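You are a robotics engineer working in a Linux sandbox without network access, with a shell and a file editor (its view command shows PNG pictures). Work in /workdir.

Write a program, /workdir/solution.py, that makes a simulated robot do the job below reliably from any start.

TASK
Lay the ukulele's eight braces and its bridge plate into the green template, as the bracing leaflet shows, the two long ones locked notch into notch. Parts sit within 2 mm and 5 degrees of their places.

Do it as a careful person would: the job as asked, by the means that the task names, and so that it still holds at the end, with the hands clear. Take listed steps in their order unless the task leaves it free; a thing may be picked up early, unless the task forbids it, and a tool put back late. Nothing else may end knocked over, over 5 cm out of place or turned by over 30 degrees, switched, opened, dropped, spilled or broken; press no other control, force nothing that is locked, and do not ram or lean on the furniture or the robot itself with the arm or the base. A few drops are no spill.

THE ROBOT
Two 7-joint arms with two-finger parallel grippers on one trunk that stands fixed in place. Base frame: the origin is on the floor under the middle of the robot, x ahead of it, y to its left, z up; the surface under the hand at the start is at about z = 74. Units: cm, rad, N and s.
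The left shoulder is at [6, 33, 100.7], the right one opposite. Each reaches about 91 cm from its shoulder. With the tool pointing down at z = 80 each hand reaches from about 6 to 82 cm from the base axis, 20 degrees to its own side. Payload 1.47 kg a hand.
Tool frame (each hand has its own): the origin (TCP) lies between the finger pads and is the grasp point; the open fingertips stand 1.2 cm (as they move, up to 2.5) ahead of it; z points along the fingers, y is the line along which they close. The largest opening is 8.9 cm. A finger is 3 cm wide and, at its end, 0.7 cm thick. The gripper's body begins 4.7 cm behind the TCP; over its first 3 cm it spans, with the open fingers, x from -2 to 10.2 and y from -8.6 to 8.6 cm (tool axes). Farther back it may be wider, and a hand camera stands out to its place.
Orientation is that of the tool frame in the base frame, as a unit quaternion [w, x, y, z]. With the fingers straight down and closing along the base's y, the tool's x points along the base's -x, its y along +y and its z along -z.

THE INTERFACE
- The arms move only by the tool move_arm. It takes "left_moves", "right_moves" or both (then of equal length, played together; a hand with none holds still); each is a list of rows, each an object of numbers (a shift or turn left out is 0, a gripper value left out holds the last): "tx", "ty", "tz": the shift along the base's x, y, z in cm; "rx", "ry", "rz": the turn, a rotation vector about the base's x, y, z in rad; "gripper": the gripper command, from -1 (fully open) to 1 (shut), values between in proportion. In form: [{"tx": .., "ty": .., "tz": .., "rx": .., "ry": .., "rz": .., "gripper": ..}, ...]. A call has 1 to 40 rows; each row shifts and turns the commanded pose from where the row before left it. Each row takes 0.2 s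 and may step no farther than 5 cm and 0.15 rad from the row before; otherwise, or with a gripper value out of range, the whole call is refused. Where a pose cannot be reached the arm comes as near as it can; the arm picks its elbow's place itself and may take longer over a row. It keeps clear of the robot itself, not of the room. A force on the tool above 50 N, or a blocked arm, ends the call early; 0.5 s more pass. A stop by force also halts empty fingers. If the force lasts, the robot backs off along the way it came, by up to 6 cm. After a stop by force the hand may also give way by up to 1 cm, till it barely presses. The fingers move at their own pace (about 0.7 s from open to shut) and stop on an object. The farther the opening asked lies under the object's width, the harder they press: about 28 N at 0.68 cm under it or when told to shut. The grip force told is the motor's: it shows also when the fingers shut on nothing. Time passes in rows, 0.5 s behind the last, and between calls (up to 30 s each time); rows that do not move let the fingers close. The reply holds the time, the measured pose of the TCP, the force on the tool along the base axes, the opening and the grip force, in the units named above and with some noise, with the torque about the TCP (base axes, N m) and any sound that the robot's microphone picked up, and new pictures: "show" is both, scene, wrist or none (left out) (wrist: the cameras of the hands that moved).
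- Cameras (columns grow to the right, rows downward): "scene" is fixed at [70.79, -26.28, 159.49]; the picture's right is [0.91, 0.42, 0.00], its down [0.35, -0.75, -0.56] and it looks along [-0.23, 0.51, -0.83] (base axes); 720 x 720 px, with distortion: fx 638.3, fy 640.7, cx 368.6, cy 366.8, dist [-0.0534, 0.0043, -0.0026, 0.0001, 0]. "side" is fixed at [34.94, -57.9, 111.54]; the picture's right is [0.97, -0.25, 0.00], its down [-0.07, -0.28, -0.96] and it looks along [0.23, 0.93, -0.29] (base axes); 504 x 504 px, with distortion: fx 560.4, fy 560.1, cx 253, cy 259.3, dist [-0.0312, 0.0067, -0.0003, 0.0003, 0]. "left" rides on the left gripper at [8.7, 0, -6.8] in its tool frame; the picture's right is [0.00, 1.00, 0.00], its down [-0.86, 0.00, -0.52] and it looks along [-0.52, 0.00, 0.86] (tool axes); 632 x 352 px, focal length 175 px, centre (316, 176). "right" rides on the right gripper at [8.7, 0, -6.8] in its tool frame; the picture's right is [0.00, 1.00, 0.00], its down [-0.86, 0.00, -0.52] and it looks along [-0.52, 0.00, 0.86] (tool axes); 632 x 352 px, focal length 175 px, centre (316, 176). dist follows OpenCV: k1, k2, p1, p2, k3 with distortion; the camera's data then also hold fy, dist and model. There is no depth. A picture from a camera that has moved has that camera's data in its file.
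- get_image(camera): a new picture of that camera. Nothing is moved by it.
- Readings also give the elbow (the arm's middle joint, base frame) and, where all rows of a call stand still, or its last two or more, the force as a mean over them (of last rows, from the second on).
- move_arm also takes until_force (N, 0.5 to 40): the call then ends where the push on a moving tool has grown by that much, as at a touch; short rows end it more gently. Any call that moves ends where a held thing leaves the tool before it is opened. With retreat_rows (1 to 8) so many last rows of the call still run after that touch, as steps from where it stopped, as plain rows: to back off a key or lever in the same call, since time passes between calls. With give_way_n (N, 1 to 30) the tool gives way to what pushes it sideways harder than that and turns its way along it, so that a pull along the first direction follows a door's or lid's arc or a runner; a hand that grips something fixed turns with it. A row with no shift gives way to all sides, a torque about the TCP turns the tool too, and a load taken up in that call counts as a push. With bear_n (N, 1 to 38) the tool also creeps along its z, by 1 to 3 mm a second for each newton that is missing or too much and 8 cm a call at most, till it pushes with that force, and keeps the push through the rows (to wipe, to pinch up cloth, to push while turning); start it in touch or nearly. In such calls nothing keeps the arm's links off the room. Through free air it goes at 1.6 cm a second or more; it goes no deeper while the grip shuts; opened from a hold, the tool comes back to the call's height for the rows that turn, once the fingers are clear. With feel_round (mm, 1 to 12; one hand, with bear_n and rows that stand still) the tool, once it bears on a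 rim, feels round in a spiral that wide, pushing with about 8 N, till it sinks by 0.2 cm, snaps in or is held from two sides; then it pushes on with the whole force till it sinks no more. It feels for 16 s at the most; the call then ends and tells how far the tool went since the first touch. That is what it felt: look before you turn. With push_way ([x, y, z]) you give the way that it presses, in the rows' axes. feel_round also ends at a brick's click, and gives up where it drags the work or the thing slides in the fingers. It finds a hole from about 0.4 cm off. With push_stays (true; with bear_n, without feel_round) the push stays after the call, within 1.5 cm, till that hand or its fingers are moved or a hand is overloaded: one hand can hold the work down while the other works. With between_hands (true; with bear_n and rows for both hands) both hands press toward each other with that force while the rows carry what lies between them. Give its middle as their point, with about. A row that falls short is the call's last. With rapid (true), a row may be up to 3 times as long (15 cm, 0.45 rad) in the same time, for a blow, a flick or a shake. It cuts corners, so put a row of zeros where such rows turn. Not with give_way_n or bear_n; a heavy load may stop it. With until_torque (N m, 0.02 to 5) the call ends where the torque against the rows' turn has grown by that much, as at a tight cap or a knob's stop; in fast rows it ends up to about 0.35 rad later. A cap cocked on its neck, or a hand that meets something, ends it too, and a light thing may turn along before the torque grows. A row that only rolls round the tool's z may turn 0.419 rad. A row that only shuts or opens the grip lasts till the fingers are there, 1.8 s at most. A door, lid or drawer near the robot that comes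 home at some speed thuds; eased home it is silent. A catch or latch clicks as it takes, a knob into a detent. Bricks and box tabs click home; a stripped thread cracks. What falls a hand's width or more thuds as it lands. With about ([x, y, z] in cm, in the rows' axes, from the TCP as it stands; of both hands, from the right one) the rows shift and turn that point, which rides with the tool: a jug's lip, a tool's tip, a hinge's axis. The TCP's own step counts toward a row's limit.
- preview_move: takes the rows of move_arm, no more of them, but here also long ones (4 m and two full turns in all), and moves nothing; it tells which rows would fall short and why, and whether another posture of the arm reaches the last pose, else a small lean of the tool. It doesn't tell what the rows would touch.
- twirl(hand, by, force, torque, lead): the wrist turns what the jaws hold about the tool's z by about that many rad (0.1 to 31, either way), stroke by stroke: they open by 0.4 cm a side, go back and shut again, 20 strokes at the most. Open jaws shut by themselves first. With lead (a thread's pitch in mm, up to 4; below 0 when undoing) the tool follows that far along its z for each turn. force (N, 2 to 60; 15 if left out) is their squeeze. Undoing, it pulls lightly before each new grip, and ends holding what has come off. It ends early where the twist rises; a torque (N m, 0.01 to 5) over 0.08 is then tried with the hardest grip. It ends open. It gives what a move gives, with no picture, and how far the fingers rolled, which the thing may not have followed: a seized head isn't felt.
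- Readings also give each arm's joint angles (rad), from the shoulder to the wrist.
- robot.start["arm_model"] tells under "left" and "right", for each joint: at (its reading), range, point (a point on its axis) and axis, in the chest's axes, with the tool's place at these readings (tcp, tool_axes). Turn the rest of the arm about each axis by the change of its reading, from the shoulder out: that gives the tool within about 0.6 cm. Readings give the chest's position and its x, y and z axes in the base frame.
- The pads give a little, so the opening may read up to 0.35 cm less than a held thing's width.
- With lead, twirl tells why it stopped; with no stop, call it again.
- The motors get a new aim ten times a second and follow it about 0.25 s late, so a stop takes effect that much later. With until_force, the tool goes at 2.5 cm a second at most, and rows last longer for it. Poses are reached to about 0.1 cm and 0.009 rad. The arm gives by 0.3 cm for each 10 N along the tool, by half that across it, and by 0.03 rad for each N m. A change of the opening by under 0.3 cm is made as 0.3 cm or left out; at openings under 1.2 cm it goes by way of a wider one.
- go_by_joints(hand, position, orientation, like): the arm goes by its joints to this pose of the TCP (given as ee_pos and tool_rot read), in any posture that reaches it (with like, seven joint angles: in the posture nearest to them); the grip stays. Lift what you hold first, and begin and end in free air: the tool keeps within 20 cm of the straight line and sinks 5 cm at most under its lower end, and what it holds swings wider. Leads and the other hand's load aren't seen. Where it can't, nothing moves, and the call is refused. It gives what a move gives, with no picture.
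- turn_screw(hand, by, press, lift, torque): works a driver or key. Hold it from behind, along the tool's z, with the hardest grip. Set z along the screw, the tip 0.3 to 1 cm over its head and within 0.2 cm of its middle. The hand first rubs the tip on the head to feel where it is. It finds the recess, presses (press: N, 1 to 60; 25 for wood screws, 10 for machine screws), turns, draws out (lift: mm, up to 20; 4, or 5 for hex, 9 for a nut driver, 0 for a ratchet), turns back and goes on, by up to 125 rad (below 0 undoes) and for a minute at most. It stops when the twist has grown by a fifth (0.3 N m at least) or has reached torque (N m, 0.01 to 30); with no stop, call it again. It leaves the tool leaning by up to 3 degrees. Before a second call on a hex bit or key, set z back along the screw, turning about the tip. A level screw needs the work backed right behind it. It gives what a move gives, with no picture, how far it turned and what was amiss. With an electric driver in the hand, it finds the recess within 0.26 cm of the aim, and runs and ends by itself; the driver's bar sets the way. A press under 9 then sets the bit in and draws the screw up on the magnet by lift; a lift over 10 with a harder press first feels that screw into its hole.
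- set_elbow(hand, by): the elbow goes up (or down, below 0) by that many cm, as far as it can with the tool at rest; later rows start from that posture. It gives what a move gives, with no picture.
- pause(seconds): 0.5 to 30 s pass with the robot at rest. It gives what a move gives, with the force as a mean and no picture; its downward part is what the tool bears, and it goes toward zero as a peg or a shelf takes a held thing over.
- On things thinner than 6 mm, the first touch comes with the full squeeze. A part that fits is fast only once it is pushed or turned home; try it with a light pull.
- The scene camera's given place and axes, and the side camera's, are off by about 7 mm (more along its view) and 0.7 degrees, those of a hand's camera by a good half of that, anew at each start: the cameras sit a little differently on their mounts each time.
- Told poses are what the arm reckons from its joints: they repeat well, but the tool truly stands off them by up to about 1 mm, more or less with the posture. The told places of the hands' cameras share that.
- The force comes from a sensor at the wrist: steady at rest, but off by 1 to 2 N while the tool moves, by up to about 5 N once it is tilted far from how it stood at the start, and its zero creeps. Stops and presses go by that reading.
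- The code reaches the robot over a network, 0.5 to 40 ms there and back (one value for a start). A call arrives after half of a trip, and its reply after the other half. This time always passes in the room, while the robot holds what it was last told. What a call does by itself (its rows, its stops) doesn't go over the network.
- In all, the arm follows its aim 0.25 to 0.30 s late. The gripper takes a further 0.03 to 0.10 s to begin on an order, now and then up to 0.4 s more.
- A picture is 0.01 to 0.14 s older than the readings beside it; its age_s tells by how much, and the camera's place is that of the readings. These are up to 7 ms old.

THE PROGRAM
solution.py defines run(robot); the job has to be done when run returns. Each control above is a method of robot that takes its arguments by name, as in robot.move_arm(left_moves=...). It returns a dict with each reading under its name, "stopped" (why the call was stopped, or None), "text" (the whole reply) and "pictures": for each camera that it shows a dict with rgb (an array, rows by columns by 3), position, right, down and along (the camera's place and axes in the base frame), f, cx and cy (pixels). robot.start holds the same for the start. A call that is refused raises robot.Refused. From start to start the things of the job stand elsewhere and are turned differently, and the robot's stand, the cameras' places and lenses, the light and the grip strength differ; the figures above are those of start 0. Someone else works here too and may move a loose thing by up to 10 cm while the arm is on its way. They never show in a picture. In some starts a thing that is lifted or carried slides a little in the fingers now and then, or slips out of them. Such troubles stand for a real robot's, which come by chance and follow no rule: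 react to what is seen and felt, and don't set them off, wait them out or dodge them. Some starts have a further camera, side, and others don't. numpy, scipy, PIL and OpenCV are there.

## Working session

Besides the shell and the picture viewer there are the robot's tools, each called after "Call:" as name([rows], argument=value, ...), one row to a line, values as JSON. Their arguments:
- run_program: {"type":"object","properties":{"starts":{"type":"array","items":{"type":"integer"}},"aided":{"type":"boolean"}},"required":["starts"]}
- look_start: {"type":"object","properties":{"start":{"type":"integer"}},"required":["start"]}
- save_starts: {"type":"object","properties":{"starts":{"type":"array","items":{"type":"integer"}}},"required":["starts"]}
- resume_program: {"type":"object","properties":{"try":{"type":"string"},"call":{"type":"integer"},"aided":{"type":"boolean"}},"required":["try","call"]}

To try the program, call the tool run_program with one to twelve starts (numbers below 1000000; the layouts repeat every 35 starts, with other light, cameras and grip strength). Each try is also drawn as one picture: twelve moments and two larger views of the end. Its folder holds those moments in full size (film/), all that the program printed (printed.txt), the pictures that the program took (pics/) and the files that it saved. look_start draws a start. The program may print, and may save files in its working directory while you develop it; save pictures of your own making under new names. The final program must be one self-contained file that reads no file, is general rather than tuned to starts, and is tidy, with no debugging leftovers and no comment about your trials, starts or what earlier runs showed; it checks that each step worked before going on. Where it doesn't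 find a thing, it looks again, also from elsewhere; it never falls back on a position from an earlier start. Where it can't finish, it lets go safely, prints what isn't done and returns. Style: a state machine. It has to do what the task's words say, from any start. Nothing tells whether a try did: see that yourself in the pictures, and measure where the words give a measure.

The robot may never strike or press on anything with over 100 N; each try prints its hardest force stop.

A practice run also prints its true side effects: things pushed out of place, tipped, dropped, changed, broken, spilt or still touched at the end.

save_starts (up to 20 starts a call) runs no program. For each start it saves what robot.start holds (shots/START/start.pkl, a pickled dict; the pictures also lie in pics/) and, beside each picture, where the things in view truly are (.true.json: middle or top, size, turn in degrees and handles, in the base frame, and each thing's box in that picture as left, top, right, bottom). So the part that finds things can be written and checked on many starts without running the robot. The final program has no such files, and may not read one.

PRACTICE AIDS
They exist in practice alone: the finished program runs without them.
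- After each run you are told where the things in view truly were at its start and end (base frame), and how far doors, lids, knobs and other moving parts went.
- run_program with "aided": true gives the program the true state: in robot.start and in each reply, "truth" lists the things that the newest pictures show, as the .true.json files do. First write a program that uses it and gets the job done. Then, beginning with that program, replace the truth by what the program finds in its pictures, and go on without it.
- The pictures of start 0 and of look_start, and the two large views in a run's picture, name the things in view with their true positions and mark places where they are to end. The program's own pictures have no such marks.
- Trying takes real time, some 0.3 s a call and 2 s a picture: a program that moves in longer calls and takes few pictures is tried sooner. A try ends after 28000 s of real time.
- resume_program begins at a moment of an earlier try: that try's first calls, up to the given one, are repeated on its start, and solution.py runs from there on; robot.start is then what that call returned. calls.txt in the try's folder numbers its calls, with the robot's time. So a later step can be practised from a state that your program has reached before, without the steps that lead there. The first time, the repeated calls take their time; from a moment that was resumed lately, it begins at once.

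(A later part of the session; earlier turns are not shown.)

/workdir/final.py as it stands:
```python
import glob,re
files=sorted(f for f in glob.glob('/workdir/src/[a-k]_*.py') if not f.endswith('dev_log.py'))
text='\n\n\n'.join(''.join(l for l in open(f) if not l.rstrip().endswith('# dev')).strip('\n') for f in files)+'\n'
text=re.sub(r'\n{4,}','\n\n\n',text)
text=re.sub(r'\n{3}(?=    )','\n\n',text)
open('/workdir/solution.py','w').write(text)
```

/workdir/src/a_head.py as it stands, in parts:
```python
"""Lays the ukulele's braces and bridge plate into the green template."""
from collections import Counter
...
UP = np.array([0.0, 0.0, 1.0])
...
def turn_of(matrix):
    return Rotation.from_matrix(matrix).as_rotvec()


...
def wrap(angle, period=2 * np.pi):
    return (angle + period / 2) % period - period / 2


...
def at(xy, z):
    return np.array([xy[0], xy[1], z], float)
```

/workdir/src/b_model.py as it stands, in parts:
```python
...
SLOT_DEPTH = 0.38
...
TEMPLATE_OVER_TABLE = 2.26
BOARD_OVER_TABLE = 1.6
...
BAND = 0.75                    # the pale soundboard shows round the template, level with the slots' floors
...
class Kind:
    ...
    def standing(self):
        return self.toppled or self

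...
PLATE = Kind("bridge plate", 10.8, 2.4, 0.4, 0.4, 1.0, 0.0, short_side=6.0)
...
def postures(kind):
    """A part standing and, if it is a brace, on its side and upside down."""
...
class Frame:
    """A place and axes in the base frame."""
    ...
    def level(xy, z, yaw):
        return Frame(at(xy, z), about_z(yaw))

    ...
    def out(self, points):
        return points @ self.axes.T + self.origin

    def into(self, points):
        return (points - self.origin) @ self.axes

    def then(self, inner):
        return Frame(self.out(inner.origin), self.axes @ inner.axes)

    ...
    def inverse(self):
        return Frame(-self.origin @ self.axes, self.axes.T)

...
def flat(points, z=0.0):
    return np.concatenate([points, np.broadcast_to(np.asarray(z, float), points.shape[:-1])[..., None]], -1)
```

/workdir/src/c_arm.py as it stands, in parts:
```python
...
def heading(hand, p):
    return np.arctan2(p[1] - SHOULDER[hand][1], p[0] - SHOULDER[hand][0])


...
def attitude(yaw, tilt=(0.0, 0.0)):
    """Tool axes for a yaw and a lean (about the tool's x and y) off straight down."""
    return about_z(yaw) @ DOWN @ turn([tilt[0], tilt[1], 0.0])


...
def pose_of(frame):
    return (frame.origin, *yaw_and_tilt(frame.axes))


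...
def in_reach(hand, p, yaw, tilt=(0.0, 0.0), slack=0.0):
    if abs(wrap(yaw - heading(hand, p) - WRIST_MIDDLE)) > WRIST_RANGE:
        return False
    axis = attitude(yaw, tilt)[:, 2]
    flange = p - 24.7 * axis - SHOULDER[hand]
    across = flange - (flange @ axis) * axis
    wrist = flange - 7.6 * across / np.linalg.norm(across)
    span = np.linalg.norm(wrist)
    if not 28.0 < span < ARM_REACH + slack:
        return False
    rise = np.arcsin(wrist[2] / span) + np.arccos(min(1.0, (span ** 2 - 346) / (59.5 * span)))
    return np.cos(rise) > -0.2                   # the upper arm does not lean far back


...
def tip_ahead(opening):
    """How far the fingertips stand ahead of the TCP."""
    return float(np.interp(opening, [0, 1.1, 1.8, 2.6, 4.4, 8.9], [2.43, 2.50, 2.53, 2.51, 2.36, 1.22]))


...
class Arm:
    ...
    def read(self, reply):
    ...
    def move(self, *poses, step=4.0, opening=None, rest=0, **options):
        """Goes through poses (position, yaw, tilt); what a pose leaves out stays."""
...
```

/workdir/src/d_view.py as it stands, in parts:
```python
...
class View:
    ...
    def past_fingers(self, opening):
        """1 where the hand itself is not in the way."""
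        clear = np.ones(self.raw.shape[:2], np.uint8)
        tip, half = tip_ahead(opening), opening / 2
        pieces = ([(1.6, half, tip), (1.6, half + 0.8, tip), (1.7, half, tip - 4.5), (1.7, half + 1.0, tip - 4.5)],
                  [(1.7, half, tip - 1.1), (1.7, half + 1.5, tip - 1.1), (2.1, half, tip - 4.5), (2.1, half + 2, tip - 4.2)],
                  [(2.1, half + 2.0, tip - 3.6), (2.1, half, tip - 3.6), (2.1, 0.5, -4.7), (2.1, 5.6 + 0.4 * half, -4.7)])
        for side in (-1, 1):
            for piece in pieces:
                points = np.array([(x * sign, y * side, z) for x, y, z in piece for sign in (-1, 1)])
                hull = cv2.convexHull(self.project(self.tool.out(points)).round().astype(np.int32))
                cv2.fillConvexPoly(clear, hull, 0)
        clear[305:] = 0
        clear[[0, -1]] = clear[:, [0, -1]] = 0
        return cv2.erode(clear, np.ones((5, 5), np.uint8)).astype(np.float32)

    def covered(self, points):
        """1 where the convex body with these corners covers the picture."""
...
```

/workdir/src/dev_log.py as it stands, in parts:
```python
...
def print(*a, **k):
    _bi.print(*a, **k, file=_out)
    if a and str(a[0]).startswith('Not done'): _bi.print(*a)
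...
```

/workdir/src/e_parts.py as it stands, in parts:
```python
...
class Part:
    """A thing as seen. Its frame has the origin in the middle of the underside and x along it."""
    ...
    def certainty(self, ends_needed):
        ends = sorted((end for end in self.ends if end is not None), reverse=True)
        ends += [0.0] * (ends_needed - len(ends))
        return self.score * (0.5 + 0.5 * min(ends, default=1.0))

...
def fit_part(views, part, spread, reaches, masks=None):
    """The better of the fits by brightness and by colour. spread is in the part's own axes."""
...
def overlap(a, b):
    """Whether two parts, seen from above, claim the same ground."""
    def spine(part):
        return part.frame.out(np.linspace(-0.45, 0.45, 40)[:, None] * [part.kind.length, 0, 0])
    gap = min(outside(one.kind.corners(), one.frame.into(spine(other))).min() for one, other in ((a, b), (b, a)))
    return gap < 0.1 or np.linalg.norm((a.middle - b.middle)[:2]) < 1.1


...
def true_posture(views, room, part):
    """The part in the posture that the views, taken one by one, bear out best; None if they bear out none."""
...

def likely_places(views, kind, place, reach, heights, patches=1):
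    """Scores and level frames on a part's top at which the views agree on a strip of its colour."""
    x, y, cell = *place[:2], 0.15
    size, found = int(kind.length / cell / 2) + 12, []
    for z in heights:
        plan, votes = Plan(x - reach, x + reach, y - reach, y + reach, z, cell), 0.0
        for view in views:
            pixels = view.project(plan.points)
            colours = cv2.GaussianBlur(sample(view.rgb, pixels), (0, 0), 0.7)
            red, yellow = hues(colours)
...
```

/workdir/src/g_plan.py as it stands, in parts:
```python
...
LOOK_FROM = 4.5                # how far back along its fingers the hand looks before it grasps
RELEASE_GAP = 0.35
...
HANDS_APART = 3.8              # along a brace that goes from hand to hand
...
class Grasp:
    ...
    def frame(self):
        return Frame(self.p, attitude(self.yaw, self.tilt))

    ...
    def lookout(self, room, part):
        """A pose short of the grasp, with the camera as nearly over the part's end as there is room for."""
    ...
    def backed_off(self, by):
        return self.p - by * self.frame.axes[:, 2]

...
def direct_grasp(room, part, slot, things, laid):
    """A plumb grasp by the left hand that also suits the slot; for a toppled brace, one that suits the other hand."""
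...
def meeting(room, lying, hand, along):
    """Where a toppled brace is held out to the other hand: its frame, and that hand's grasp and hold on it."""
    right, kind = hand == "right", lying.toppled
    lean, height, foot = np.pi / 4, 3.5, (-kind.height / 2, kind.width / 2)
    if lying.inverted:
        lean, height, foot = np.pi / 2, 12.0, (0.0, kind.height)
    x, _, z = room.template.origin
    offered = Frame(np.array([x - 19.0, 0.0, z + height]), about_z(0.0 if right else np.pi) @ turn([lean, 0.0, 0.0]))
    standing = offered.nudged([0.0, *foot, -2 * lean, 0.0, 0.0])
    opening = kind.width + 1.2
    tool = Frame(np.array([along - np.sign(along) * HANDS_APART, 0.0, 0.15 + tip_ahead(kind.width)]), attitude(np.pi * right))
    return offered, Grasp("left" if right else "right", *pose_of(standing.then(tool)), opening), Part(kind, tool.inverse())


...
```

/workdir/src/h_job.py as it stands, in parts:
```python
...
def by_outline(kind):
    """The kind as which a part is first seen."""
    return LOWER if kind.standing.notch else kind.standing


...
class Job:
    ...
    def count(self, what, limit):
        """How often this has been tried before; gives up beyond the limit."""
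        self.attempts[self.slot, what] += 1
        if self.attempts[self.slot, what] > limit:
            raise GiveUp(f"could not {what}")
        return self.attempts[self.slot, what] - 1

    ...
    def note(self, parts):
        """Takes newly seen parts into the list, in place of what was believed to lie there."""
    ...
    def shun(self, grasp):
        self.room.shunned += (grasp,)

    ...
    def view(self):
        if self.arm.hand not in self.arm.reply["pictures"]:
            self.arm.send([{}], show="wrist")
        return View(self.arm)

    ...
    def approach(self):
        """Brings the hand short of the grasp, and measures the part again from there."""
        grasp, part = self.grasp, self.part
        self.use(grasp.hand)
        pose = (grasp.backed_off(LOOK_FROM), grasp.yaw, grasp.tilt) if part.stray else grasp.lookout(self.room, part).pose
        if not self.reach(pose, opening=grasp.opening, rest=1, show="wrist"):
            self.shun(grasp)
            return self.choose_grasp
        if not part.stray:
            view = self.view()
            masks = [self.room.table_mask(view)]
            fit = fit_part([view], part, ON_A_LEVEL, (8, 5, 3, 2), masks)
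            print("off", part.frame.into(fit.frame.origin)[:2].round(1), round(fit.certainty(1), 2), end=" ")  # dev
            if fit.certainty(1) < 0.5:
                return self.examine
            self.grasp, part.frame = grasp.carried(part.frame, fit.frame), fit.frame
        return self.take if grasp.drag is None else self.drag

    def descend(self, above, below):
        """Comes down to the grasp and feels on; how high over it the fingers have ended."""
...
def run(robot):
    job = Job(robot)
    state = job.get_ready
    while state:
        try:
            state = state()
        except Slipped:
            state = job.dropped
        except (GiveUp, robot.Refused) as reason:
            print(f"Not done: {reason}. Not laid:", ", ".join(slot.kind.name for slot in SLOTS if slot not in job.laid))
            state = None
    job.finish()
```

```bash
cd /workdir; python3 - <<'E'
p='/workdir/src/c_arm.py'; s=open(p).read()
s=s.replace('''        return False
    axis = attitude(yaw, tilt)[:, 2]
''','''        return False
    if hand == "right" and heading(hand, p) > 1.05:          # under the parked left arm
        return False
    axis = attitude(yaw, tilt)[:, 2]
''')
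open(p,'w').write(s)
p='/workdir/src/h_job.py'; s=open(p).read()
s=s.replace('''            if fit.certainty(1) < 0.5:
                return self.examine
''','''            if fit.certainty(1) < 0.5:           # it has been moved, or this is a poor view of it
                self.shun(grasp)
                return self.examine
''')
open(p,'w').write(s)
E
grep -n "under the parked" -B4 -A2 src/c_arm.py; grep -n "next_slot" src/h_job.py; cat w/t10.py | head -20; ls -la w/pl*.py; cat w/pl4.py
```

```text
43-
44-def in_reach(hand, p, yaw, tilt=(0.0, 0.0), slack=0.0):
45-    if abs(wrap(yaw - heading(hand, p) - WRIST_MIDDLE)) > WRIST_RANGE:
46-        return False
47:    if hand == "right" and heading(hand, p) > 1.05:          # under the parked left arm
48-        return False
49-    axis = attitude(yaw, tilt)[:, 2]
253:        return self.next_slot
257:    def next_slot(self):
342:            return self.next_slot if self.doubtful else self.find_part
502:        return self.next_slot if self.doubtful else self.find_part
653:            return self.next_slot
# all takes: lean, depth of the far edge, result
exec(open('/workdir/w/lib.py').read())
for d in sorted(d for p in sys.argv[1:] for d in glob.glob('/workdir/runs/'+p)):
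    run=os.path.basename(d); log=pickle.load(open(d+'/log.pkl','rb')); S=pickle.load(open(d+'/snap.pkl','rb'))
    for i,(n,k,o,tag) in enumerate(log):
        if tag!='take': continue
        h='right' if 'right_moves' in k else 'left'; rows=k[h+'_moves']
        if rows[0].get('gripper')!=1.0 or len(rows)!=2: continue
        r=Rb(); r.start=log[i-1][2]; a=Arm(r,h); p=Part(KN[S[i]['part'][0]],Frame(*S[i]['part'][1]))
        yaw,tilt=yaw_and_tilt(a.R)
        q=a.frame.into(p.points()); q2=q[np.abs(q[:,0])<1.4]
        if not len(q2): continue
        side=edges_of(p.kind)[0][np.abs(q[:,0])<1.4][:,1]
        dep=[tip_ahead(p.kind.width)-q2[side*s>0][:,2].min() if (side*s>0).any() else -9 for s in (1,-1)]
        ok=o[h+'_opening']>0.2
        nxt=next((l[3] for l in log[i:] if l[3] not in('take',)),'')
        later=[l[3] for l in log[i:i+9]]
        if np.linalg.norm(tilt)>0.12 or not ok: print(run[:3],run[9:],i,p.kind.name[:18].ljust(18),'tilt',np.degrees(tilt).round(),'depth %.2f'%min(dep),'open',a.opening,'->',o[h+'_opening'],'DROP'*('dropped' in later),'MISS'*(not ok))
-rw-r--r-- 1 agent agent  456 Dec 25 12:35 w/pl.py
-rw-r--r-- 1 agent agent 1178 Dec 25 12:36 w/pl2.py
-rw-r--r-- 1 agent agent  801 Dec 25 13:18 w/pl3.py
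-rw-r--r-- 1 agent agent 1274 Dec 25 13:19 w/pl4.py
exec(open('/workdir/w/lib.py').read())
def st(v,pts):
    px=v.project(pts)[None]; ok=v.sees(px)[0]
    if ok.mean()<.9: return None
    c=sample(cv2.GaussianBlur(v.rgb,(0,0),.8),px)[0]; r,y=hues(c); return np.median(r),np.median(y),np.median(y/np.maximum(r,.01)),np.percentile(y/np.maximum(r,.01),90),np.median(c[:,1])
for run in sys.argv[1:]:
    o={}
    for i in shots(run,'measure_right_camera')+shots(run,'measure_room')+shots(run,'measure_template'):
        m=moment(run,i); v=m.view
        for t in m.reply.get('truth',[]):
            c=np.array(t['centre'])
            if np.linalg.norm((v.camera.origin-c)[:2])>1.3*(v.camera.origin[2]-74): continue
            if t['name']=='bridge plate':
                s=st(v,Frame.level(c,c[2]+.2,rad(t['yaw']+90)).out(block(np.linspace(-2.5,2.5,9),(-.6,0,.6),(0,))))
                if s: o.setdefault('P'+v.arm.hand[0],[]).append(s)
            if t['name']=='transverse bar':
                f=Frame.level(c,74,rad(t['yaw'])); q=f.into(v.camera.origin)
                s=abs(q[1])>9 and st(v,f.out(block(np.linspace(-3,3,9),(np.sign(q[1])*.45,),(.6,.9))))
                if s: o.setdefault('W',[]).append(s)
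    print(run[4:],*[f'{k} '+' '.join('%.2f'%a for a in np.mean(x,0)[:4])+' |' for k,x in sorted(o.items())])
```

```bash
cd /workdir; python3 - <<'E'
import re,glob,numpy as np
N=[];P=[];I=[]
for f in sorted(glob.glob('runs/02[6-9]*/dev.txt')+glob.glob('runs/03*/dev.txt')):
    t=open(f).read()
    for m in re.finditer(r'notch (\S+) (\S+) (\S+)',t):
        try: a,b,c=map(float,m.groups())
        except: continue
        N.append((max(abs(a),abs(b)),min(abs(a),abs(b)),c,f[5:16]))
    P+=[(float(x),f[5:16]) for x in re.findall(r'PRESS (\S+)',t)]
    I+=[(m[0],float(m[1]),float(m[3]),max(abs(float(v)) for v in m[2].split()[:2]),f[5:16]) for m in re.findall(r'INSPECT (\S+) +(\S+) \[([^]]*)\] \S+ (\S+)',t)]
print(len(N),[n for n in N if n[0]<0.4 or n[1]>0.5*n[0]])
print(len(P),np.percentile([p[0] for p in P],[1,5,50,95,99]),[p for p in P if abs(p[0])>0.1])
print(len(I),[i for i in I if i[1]<(0.55 if i[0]=='bridg' else max(0.78,i[2]-0.02)) or i[3]>0.22])
E
```

```text
188 []
636 [-0.0665 -0.05   -0.03    0.02    0.0565] [(1.0, '028_start46'), (-0.42, '028_start52'), (0.37, '028_start52'), (-0.38, '030_start59'), (-0.65, '033_start78'), (0.37, '033_start79'), (0.36, '033_start79')]
261 []
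```

```bash
cd /workdir; python3 final.py; wc -l solution.py; python3 - <<'E'
import ast,re,collections
src=open('solution.py').read(); t=ast.parse(src)
defs=[n.name for n in ast.walk(t) if isinstance(n,(ast.FunctionDef,ast.ClassDef))]+[x.id for n in t.body if isinstance(n,ast.Assign) for x in n.targets if isinstance(x,ast.Name)]+[a.asname or a.name for n in t.body if isinstance(n,(ast.Import,ast.ImportFrom)) for a in n.names]
print('once:',[d for d in defs if len(re.findall(r'\b'+re.escape(d)+r'\b',src))<2])
for f in ast.walk(t):
    if isinstance(f,ast.FunctionDef):
        st={n.id for n in ast.walk(f) if isinstance(n,ast.Name) and isinstance(n.ctx,ast.Store)}|{a.arg for a in f.args.args}
        ld={n.id for n in ast.walk(f) if isinstance(n,ast.Name) and isinstance(n.ctx,ast.Load)}
        u=st-ld-{'_','self'}
        if u: print(f.name,u)
attrs=collections.Counter((n.attr,type(n.ctx).__name__) for n in ast.walk(t) if isinstance(n,ast.Attribute))
print('attr never read',[a for (a,c) in attrs if c=='Store' and (a,'Load') not in attrs])
print([ (i+1,len(l)) for i,l in enumerate(src.split('\n')) if len(l)>125])
E
grep -nE 'print|dev|truth|open\(' solution.py; ls runs/033_start77 | head; cat runs/033_start77/printed.txt | head -5
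```

```text
2119 solution.py
once: ['run']
attr never read []
[(884, 129), (970, 126), (1066, 129), (1389, 126), (1724, 127), (1944, 130)]
2117:            print(f"Not done: {reason}. Not laid:", ", ".join(slot.kind.name for slot in SLOTS if slot not in job.laid))
calls.txt
dev.txt
film
film.png
log.pkl
pics
printed.txt
snap.pkl
solution.py
states.pkl
Not done: could not make out the notch. Not laid: upper cross brace, neck brace, transverse bar, bridge plate, long tone bar, short tone bar, finger brace, finger brace
```

```bash
cd /workdir; awk 'length>120{print FILENAME":"FNR": "$0}' src/[a-h]_*.py | grep -v '# dev' | grep -v dev_log | cut -c1-200
```

```text
src/b_model.py:10: TEMPLATE_EDGE = (15.9, 16.0, 16.3, 15.9, 14.4, 11.9, 9.5, 8.3, 8.0, 8.2, 9.0, 10.7, 13.5, 16.1, 17.7, 18.4, 18.6, 18.5, 18.3)
src/c_arm.py:107:         swing = np.hypot(yaw - self.yaw, np.linalg.norm(attitude(yaw, tilt)[:, 2] - attitude(self.yaw, self.tilt)[:, 2]))
src/c_arm.py:144:         return max(np.linalg.norm(self.p - self.aim), 12 * np.linalg.norm(turn_of(self.R.T @ attitude(self.yaw, self.tilt))))
src/d_view.py:40:                   [(1.7, half, tip - 1.1), (1.7, half + 1.5, tip - 1.1), (2.1, half, tip - 4.5), (2.1, half + 2, tip - 4.2)],
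src/d_view.py:41:                   [(2.1, half + 2.0, tip - 3.6), (2.1, half, tip - 3.6), (2.1, 0.5, -4.7), (2.1, 5.6 + 0.4 * half, -4.7)])
src/e_parts.py:255:         marks |= view.covered(template.out(flat(np.array([a - 0.1 * out, b - 0.1 * out, a + BAND * out, b + BAND * out]), -0.3)))
src/e_parts.py:324:         level = true_posture(views, room, replace(best, frame=Frame.level(best.frame.origin, room.table, best.frame.yaw)))
src/e_parts.py:342:     fit, overturned = (fit_part(views, Part(kind, part.frame), np.array([0.3, 0.3, rise, 0.01, 0.01, 0.03]), (4, 2, 2), masks)
src/f_room.py:90:         return self.table + np.where(np.hypot(u, v) < edge + BAND, TEMPLATE_OVER_TABLE - SLOT_DEPTH, BOARD_OVER_TABLE * on_board)
src/g_plan.py:76:             if other.hand == self.hand and np.linalg.norm(other.p - self.p) < 1.6 and abs(wrap(other.yaw - self.yaw)) < 0.8:
src/g_plan.py:168:     for pitch, turned, reach, gap in product(range(-48, 49, 8), range(-18, 19, 6), np.arange(0.3, 2.8, 0.3), (0.6, 0.35)):
src/g_plan.py:240:         bears = lowest if on_edge else part.frame.into(face + axes @ under[under[:, 2] < under[:, 2].min() + 0.02].mean(0))
src/g_plan.py:310:     tool = Frame(np.array([along - np.sign(along) * HANDS_APART, 0.0, 0.15 + tip_ahead(kind.width)]), attitude(np.pi * right))
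src/g_plan.py:311:     return offered, Grasp("left" if right else "right", *pose_of(standing.then(tool)), opening), Part(kind, tool.inverse())
src/g_plan.py:358:             if in_reach("left", there.middle + 3 * UP, np.pi, slack=-3.0) and direct_grasp(room, there, slot, things, laid):
src/h_job.py:14: OVER_TEMPLATE = ((-6, 5, 19, -45, 0), (6, 5, 19, -135, 0), (3, 0, 21, -180, 25), (6, -6, 19, -225, 0), (-6, -6, 19, -310, 0))
src/h_job.py:181:                     cost += 0.06 * part.kind.length * abs(np.cos(yaw - part.frame.yaw))      # the picture is widest across
src/h_job.py:285:         self.note([replace(part, glimpsed=not any(by_outline(old.kind) is part.kind and overlap(old, part) for old in settled))
src/h_job.py:387:         pose = (grasp.backed_off(LOOK_FROM), grasp.yaw, grasp.tilt) if part.stray else grasp.lookout(self.room, part).pose
src/h_job.py:513:         met = self.reach((grasp.backed_off(8.0), grasp.yaw, grasp.tilt), opening=grasp.opening) and abs(self.descend(0, 0)) < 0.25
src/h_job.py:570:         """Swings the part's tail from side to side, first toward the slot's middle, till it lies no higher than that."""
src/h_job.py:620:         arm.move((at(arm.aim, arm.p[2] + 0.1 - np.clip(tips, 0.0, 0.1)),), opening=PLATE.width + 2 * RELEASE_GAP, rest=3)
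```

```bash
cd /workdir; python3 - <<'E'
def sub(f,pairs):
    p='/workdir/src/'+f; s=open(p).read()
    for a,b in pairs:
        assert s.count(a)==1,(f,a,s.count(a))
        s=s.replace(a,b)
    open(p,'w').write(s)
sub('a_head.py',[('''"""Lays the ukulele's braces and bridge plate into the green template."""''','''"""Lays the ukulele's braces and bridge plate into the green template, in the leaflet's order.

The hand cameras measure the template and find the parts by their outlines. The states of Job are then, for each slot:

    find_part -> choose_grasp -> approach -> take -> align -> insert, lock or lay_plate -> release -> press

A part that cannot go straight into its slot is first drawn clear (drag), stood up (hand_over) or put down in the open
(set_aside). One that has been moved or has slipped out is looked for again (examine, search). inspect ends the job.
"""''')])
sub('b_model.py',[("9.0, 10.7, 13.5, 16.1,","9.0,\n                 10.7, 13.5, 16.1,")])
sub('c_arm.py',[('''        swing = np.hypot(yaw - self.yaw, np.linalg.norm(attitude(yaw, tilt)[:, 2] - attitude(self.yaw, self.tilt)[:, 2]))
''','''        lean = np.linalg.norm(attitude(yaw, tilt)[:, 2] - attitude(self.yaw, self.tilt)[:, 2])
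        swing = np.hypot(yaw - self.yaw, lean)
'''),('''        return max(np.linalg.norm(self.p - self.aim), 12 * np.linalg.norm(turn_of(self.R.T @ attitude(self.yaw, self.tilt))))
''','''        angle = np.linalg.norm(turn_of(self.R.T @ attitude(self.yaw, self.tilt)))
        return max(np.linalg.norm(self.p - self.aim), 12 * angle)
''')])
sub('d_view.py',[('''        pieces = ([(1.6, half, tip), (1.6, half + 0.8, tip), (1.7, half, tip - 4.5), (1.7, half + 1.0, tip - 4.5)],
                  [(1.7, half, tip - 1.1), (1.7, half + 1.5, tip - 1.1), (2.1, half, tip - 4.5), (2.1, half + 2, tip - 4.2)],
                  [(2.1, half + 2.0, tip - 3.6), (2.1, half, tip - 3.6), (2.1, 0.5, -4.7), (2.1, 5.6 + 0.4 * half, -4.7)])
''','''        pieces = (
            [(1.6, half, tip), (1.6, half + 0.8, tip), (1.7, half, tip - 4.5), (1.7, half + 1.0, tip - 4.5)],
            [(1.7, half, tip - 1.1), (1.7, half + 1.5, tip - 1.1), (2.1, half, tip - 4.5), (2.1, half + 2, tip - 4.2)],
            [(2.1, half + 2.0, tip - 3.6), (2.1, half, tip - 3.6), (2.1, 0.5, -4.7), (2.1, 5.6 + 0.4 * half, -4.7)])
''')])
sub('e_parts.py',[('''        marks |= view.covered(template.out(flat(np.array([a - 0.1 * out, b - 0.1 * out, a + BAND * out, b + BAND * out]), -0.3)))
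''','''        piece = np.array([end + by * out for end in (a, b) for by in (-0.1, BAND)])
        marks |= view.covered(template.out(flat(piece, -0.3)))
'''),('''        level = true_posture(views, room, replace(best, frame=Frame.level(best.frame.origin, room.table, best.frame.yaw)))
''','''        level = true_posture(views, room, Part(best.kind, Frame.level(best.frame.origin, room.table, best.frame.yaw)))
'''),('''    fit, overturned = (fit_part(views, Part(kind, part.frame), np.array([0.3, 0.3, rise, 0.01, 0.01, 0.03]), (4, 2, 2), masks)
                       for kind, rise in ((part.kind, 0.1), (postures(part.kind)[-1], 0.01)))
''','''    fit, overturned = (
        fit_part(views, Part(kind, part.frame), np.array([0.3, 0.3, rise, 0.01, 0.01, 0.03]), (4, 2, 2), masks)
        for kind, rise in ((part.kind, 0.1), (postures(part.kind)[-1], 0.01)))
'''),('''def likely_places(views, kind, place, reach, heights, patches=1):
    """Scores and level frames on a part's top at which the views agree on a strip of its colour."""''','''def likely_places(views, kind, place, reach, heights, patches=1):
    """Scores and level frames on a part's top at which the views agree on a strip of its colour, in so many patches."""''')])
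sub('f_room.py',[('''        return self.table + np.where(np.hypot(u, v) < edge + BAND, TEMPLATE_OVER_TABLE - SLOT_DEPTH, BOARD_OVER_TABLE * on_board)
''','''        on_soundboard = np.hypot(u, v) < edge + BAND
        return self.table + np.where(on_soundboard, TEMPLATE_OVER_TABLE - SLOT_DEPTH, BOARD_OVER_TABLE * on_board)
''')])
sub('g_plan.py',[('''            if other.hand == self.hand and np.linalg.norm(other.p - self.p) < 1.6 and abs(wrap(other.yaw - self.yaw)) < 0.8:
''','''            near = np.linalg.norm(other.p - self.p) < 1.6 and abs(wrap(other.yaw - self.yaw)) < 0.8
            if near and other.hand == self.hand:
'''),('''    for pitch, turned, reach, gap in product(range(-48, 49, 8), range(-18, 19, 6), np.arange(0.3, 2.8, 0.3), (0.6, 0.35)):
''','''    reaches = np.arange(0.3, 2.8, 0.3)
    for pitch, turned, reach, gap in product(range(-48, 49, 8), range(-18, 19, 6), reaches, (0.6, 0.35)):
'''),('''        bears = lowest if on_edge else part.frame.into(face + axes @ under[under[:, 2] < under[:, 2].min() + 0.02].mean(0))
''','''        bears = lowest
        if not on_edge:
            bears = part.frame.into(face + axes @ under[under[:, 2] < under[:, 2].min() + 0.02].mean(0))
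'''),('''    opening = kind.width + 1.2
    tool = Frame(np.array([along - np.sign(along) * HANDS_APART, 0.0, 0.15 + tip_ahead(kind.width)]), attitude(np.pi * right))
    return offered, Grasp("left" if right else "right", *pose_of(standing.then(tool)), opening), Part(kind, tool.inverse())
''','''    place = np.array([along - np.sign(along) * HANDS_APART, 0.0, 0.15 + tip_ahead(kind.width)])
    tool = Frame(place, attitude(np.pi * right))
    grasp = Grasp("left" if right else "right", *pose_of(standing.then(tool)), kind.width + 1.2)
    return offered, grasp, Part(kind, tool.inverse())
'''),('''            if in_reach("left", there.middle + 3 * UP, np.pi, slack=-3.0) and direct_grasp(room, there, slot, things, laid):
''','''            handy = in_reach("left", there.middle + 3 * UP, np.pi, slack=-3.0)
            if handy and direct_grasp(room, there, slot, things, laid):
''')])
sub('h_job.py',[("(3, 0, 21, -180, 25), (6, -6,","(3, 0, 21, -180, 25),\n                 (6, -6,"),
('''                    cost += 0.06 * part.kind.length * abs(np.cos(yaw - part.frame.yaw))      # the picture is widest across
''','''                    cost += 0.06 * part.kind.length * abs(np.cos(yaw - part.frame.yaw))      # a picture is wide, not tall
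'''.replace("      # a picture is wide, not tall","  # the picture is wide")),
('''        self.note([replace(part, glimpsed=not any(by_outline(old.kind) is part.kind and overlap(old, part) for old in settled))
                   for part in parts if part not in new and not part.kind.toppled])
''','''        rest = [part for part in parts if part not in new and not part.kind.toppled]
        for part in rest:
            part.glimpsed = not any(by_outline(old.kind) is part.kind and overlap(old, part) for old in settled)
        self.note(rest)
'''),('''        pose = (grasp.backed_off(LOOK_FROM), grasp.yaw, grasp.tilt) if part.stray else grasp.lookout(self.room, part).pose
        if not self.reach(pose,''','''        short = replace(grasp, p=grasp.backed_off(LOOK_FROM)) if part.stray else grasp.lookout(self.room, part)
        if not self.reach(short.pose,'''),
('''        met = self.reach((grasp.backed_off(8.0), grasp.yaw, grasp.tilt), opening=grasp.opening) and abs(self.descend(0, 0)) < 0.25
''','''        arrived = self.reach((grasp.backed_off(8.0), grasp.yaw, grasp.tilt), opening=grasp.opening)
        met = arrived and abs(self.descend(0.0, 0.0)) < 0.25
'''),('''"""Swings the part's tail from side to side, first toward the slot's middle, till it lies no higher than that."""''','''"""Swings the part's tail to and fro, first toward the slot's middle, till it lies no higher than that."""'''),
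('''        arm.move((at(arm.aim, arm.p[2] + 0.1 - np.clip(tips, 0.0, 0.1)),), opening=PLATE.width + 2 * RELEASE_GAP, rest=3)
''','''        skimming = at(arm.aim, arm.p[2] + 0.1 - np.clip(tips, 0.0, 0.1))
        arm.move((skimming,), opening=PLATE.width + 2 * RELEASE_GAP, rest=3)
'''),("except (GiveUp, robot.Refused) as reason:","except (GiveUp, robot.Refused, ValueError, cv2.error) as reason:")])
E
sed -i 's/        rest = \[part for part in parts if part not in new/        besides = [part for part in parts if part not in new/; s/        for part in rest:/        for part in besides:/; s/        self.note(rest)/        self.note(besides)/' src/h_job.py; grep -n "besides" src/h_job.py; python3 final.py; python3 -c "import solution"; awk 'length>120{print FNR": "length}' solution.py; sed -n 1,20p solution.py; cp solution.py w/final1.py
```

```text
286:        besides = [part for part in parts if part not in new and not part.kind.toppled]
287:        for part in besides:
289:        self.note(besides)
"""Lays the ukulele's braces and bridge plate into the green template, in the leaflet's order.

The hand cameras measure the template and find the parts by their outlines. The states of Job are then, for each slot:

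    find_part -> choose_grasp -> approach -> take -> align -> insert, lock or lay_plate -> release -> press

A part that cannot go straight into its slot is first drawn clear (drag), stood up (hand_over) or put down in the open
(set_aside). One that has been moved or has slipped out is looked for again (examine, search). inspect ends the job.
"""
from collections import Counter
from copy import copy
from dataclasses import dataclass, replace
from functools import lru_cache, partial
from itertools import product

import cv2
import numpy as np
from scipy.spatial.transform import Rotation

rad = np.radians
```

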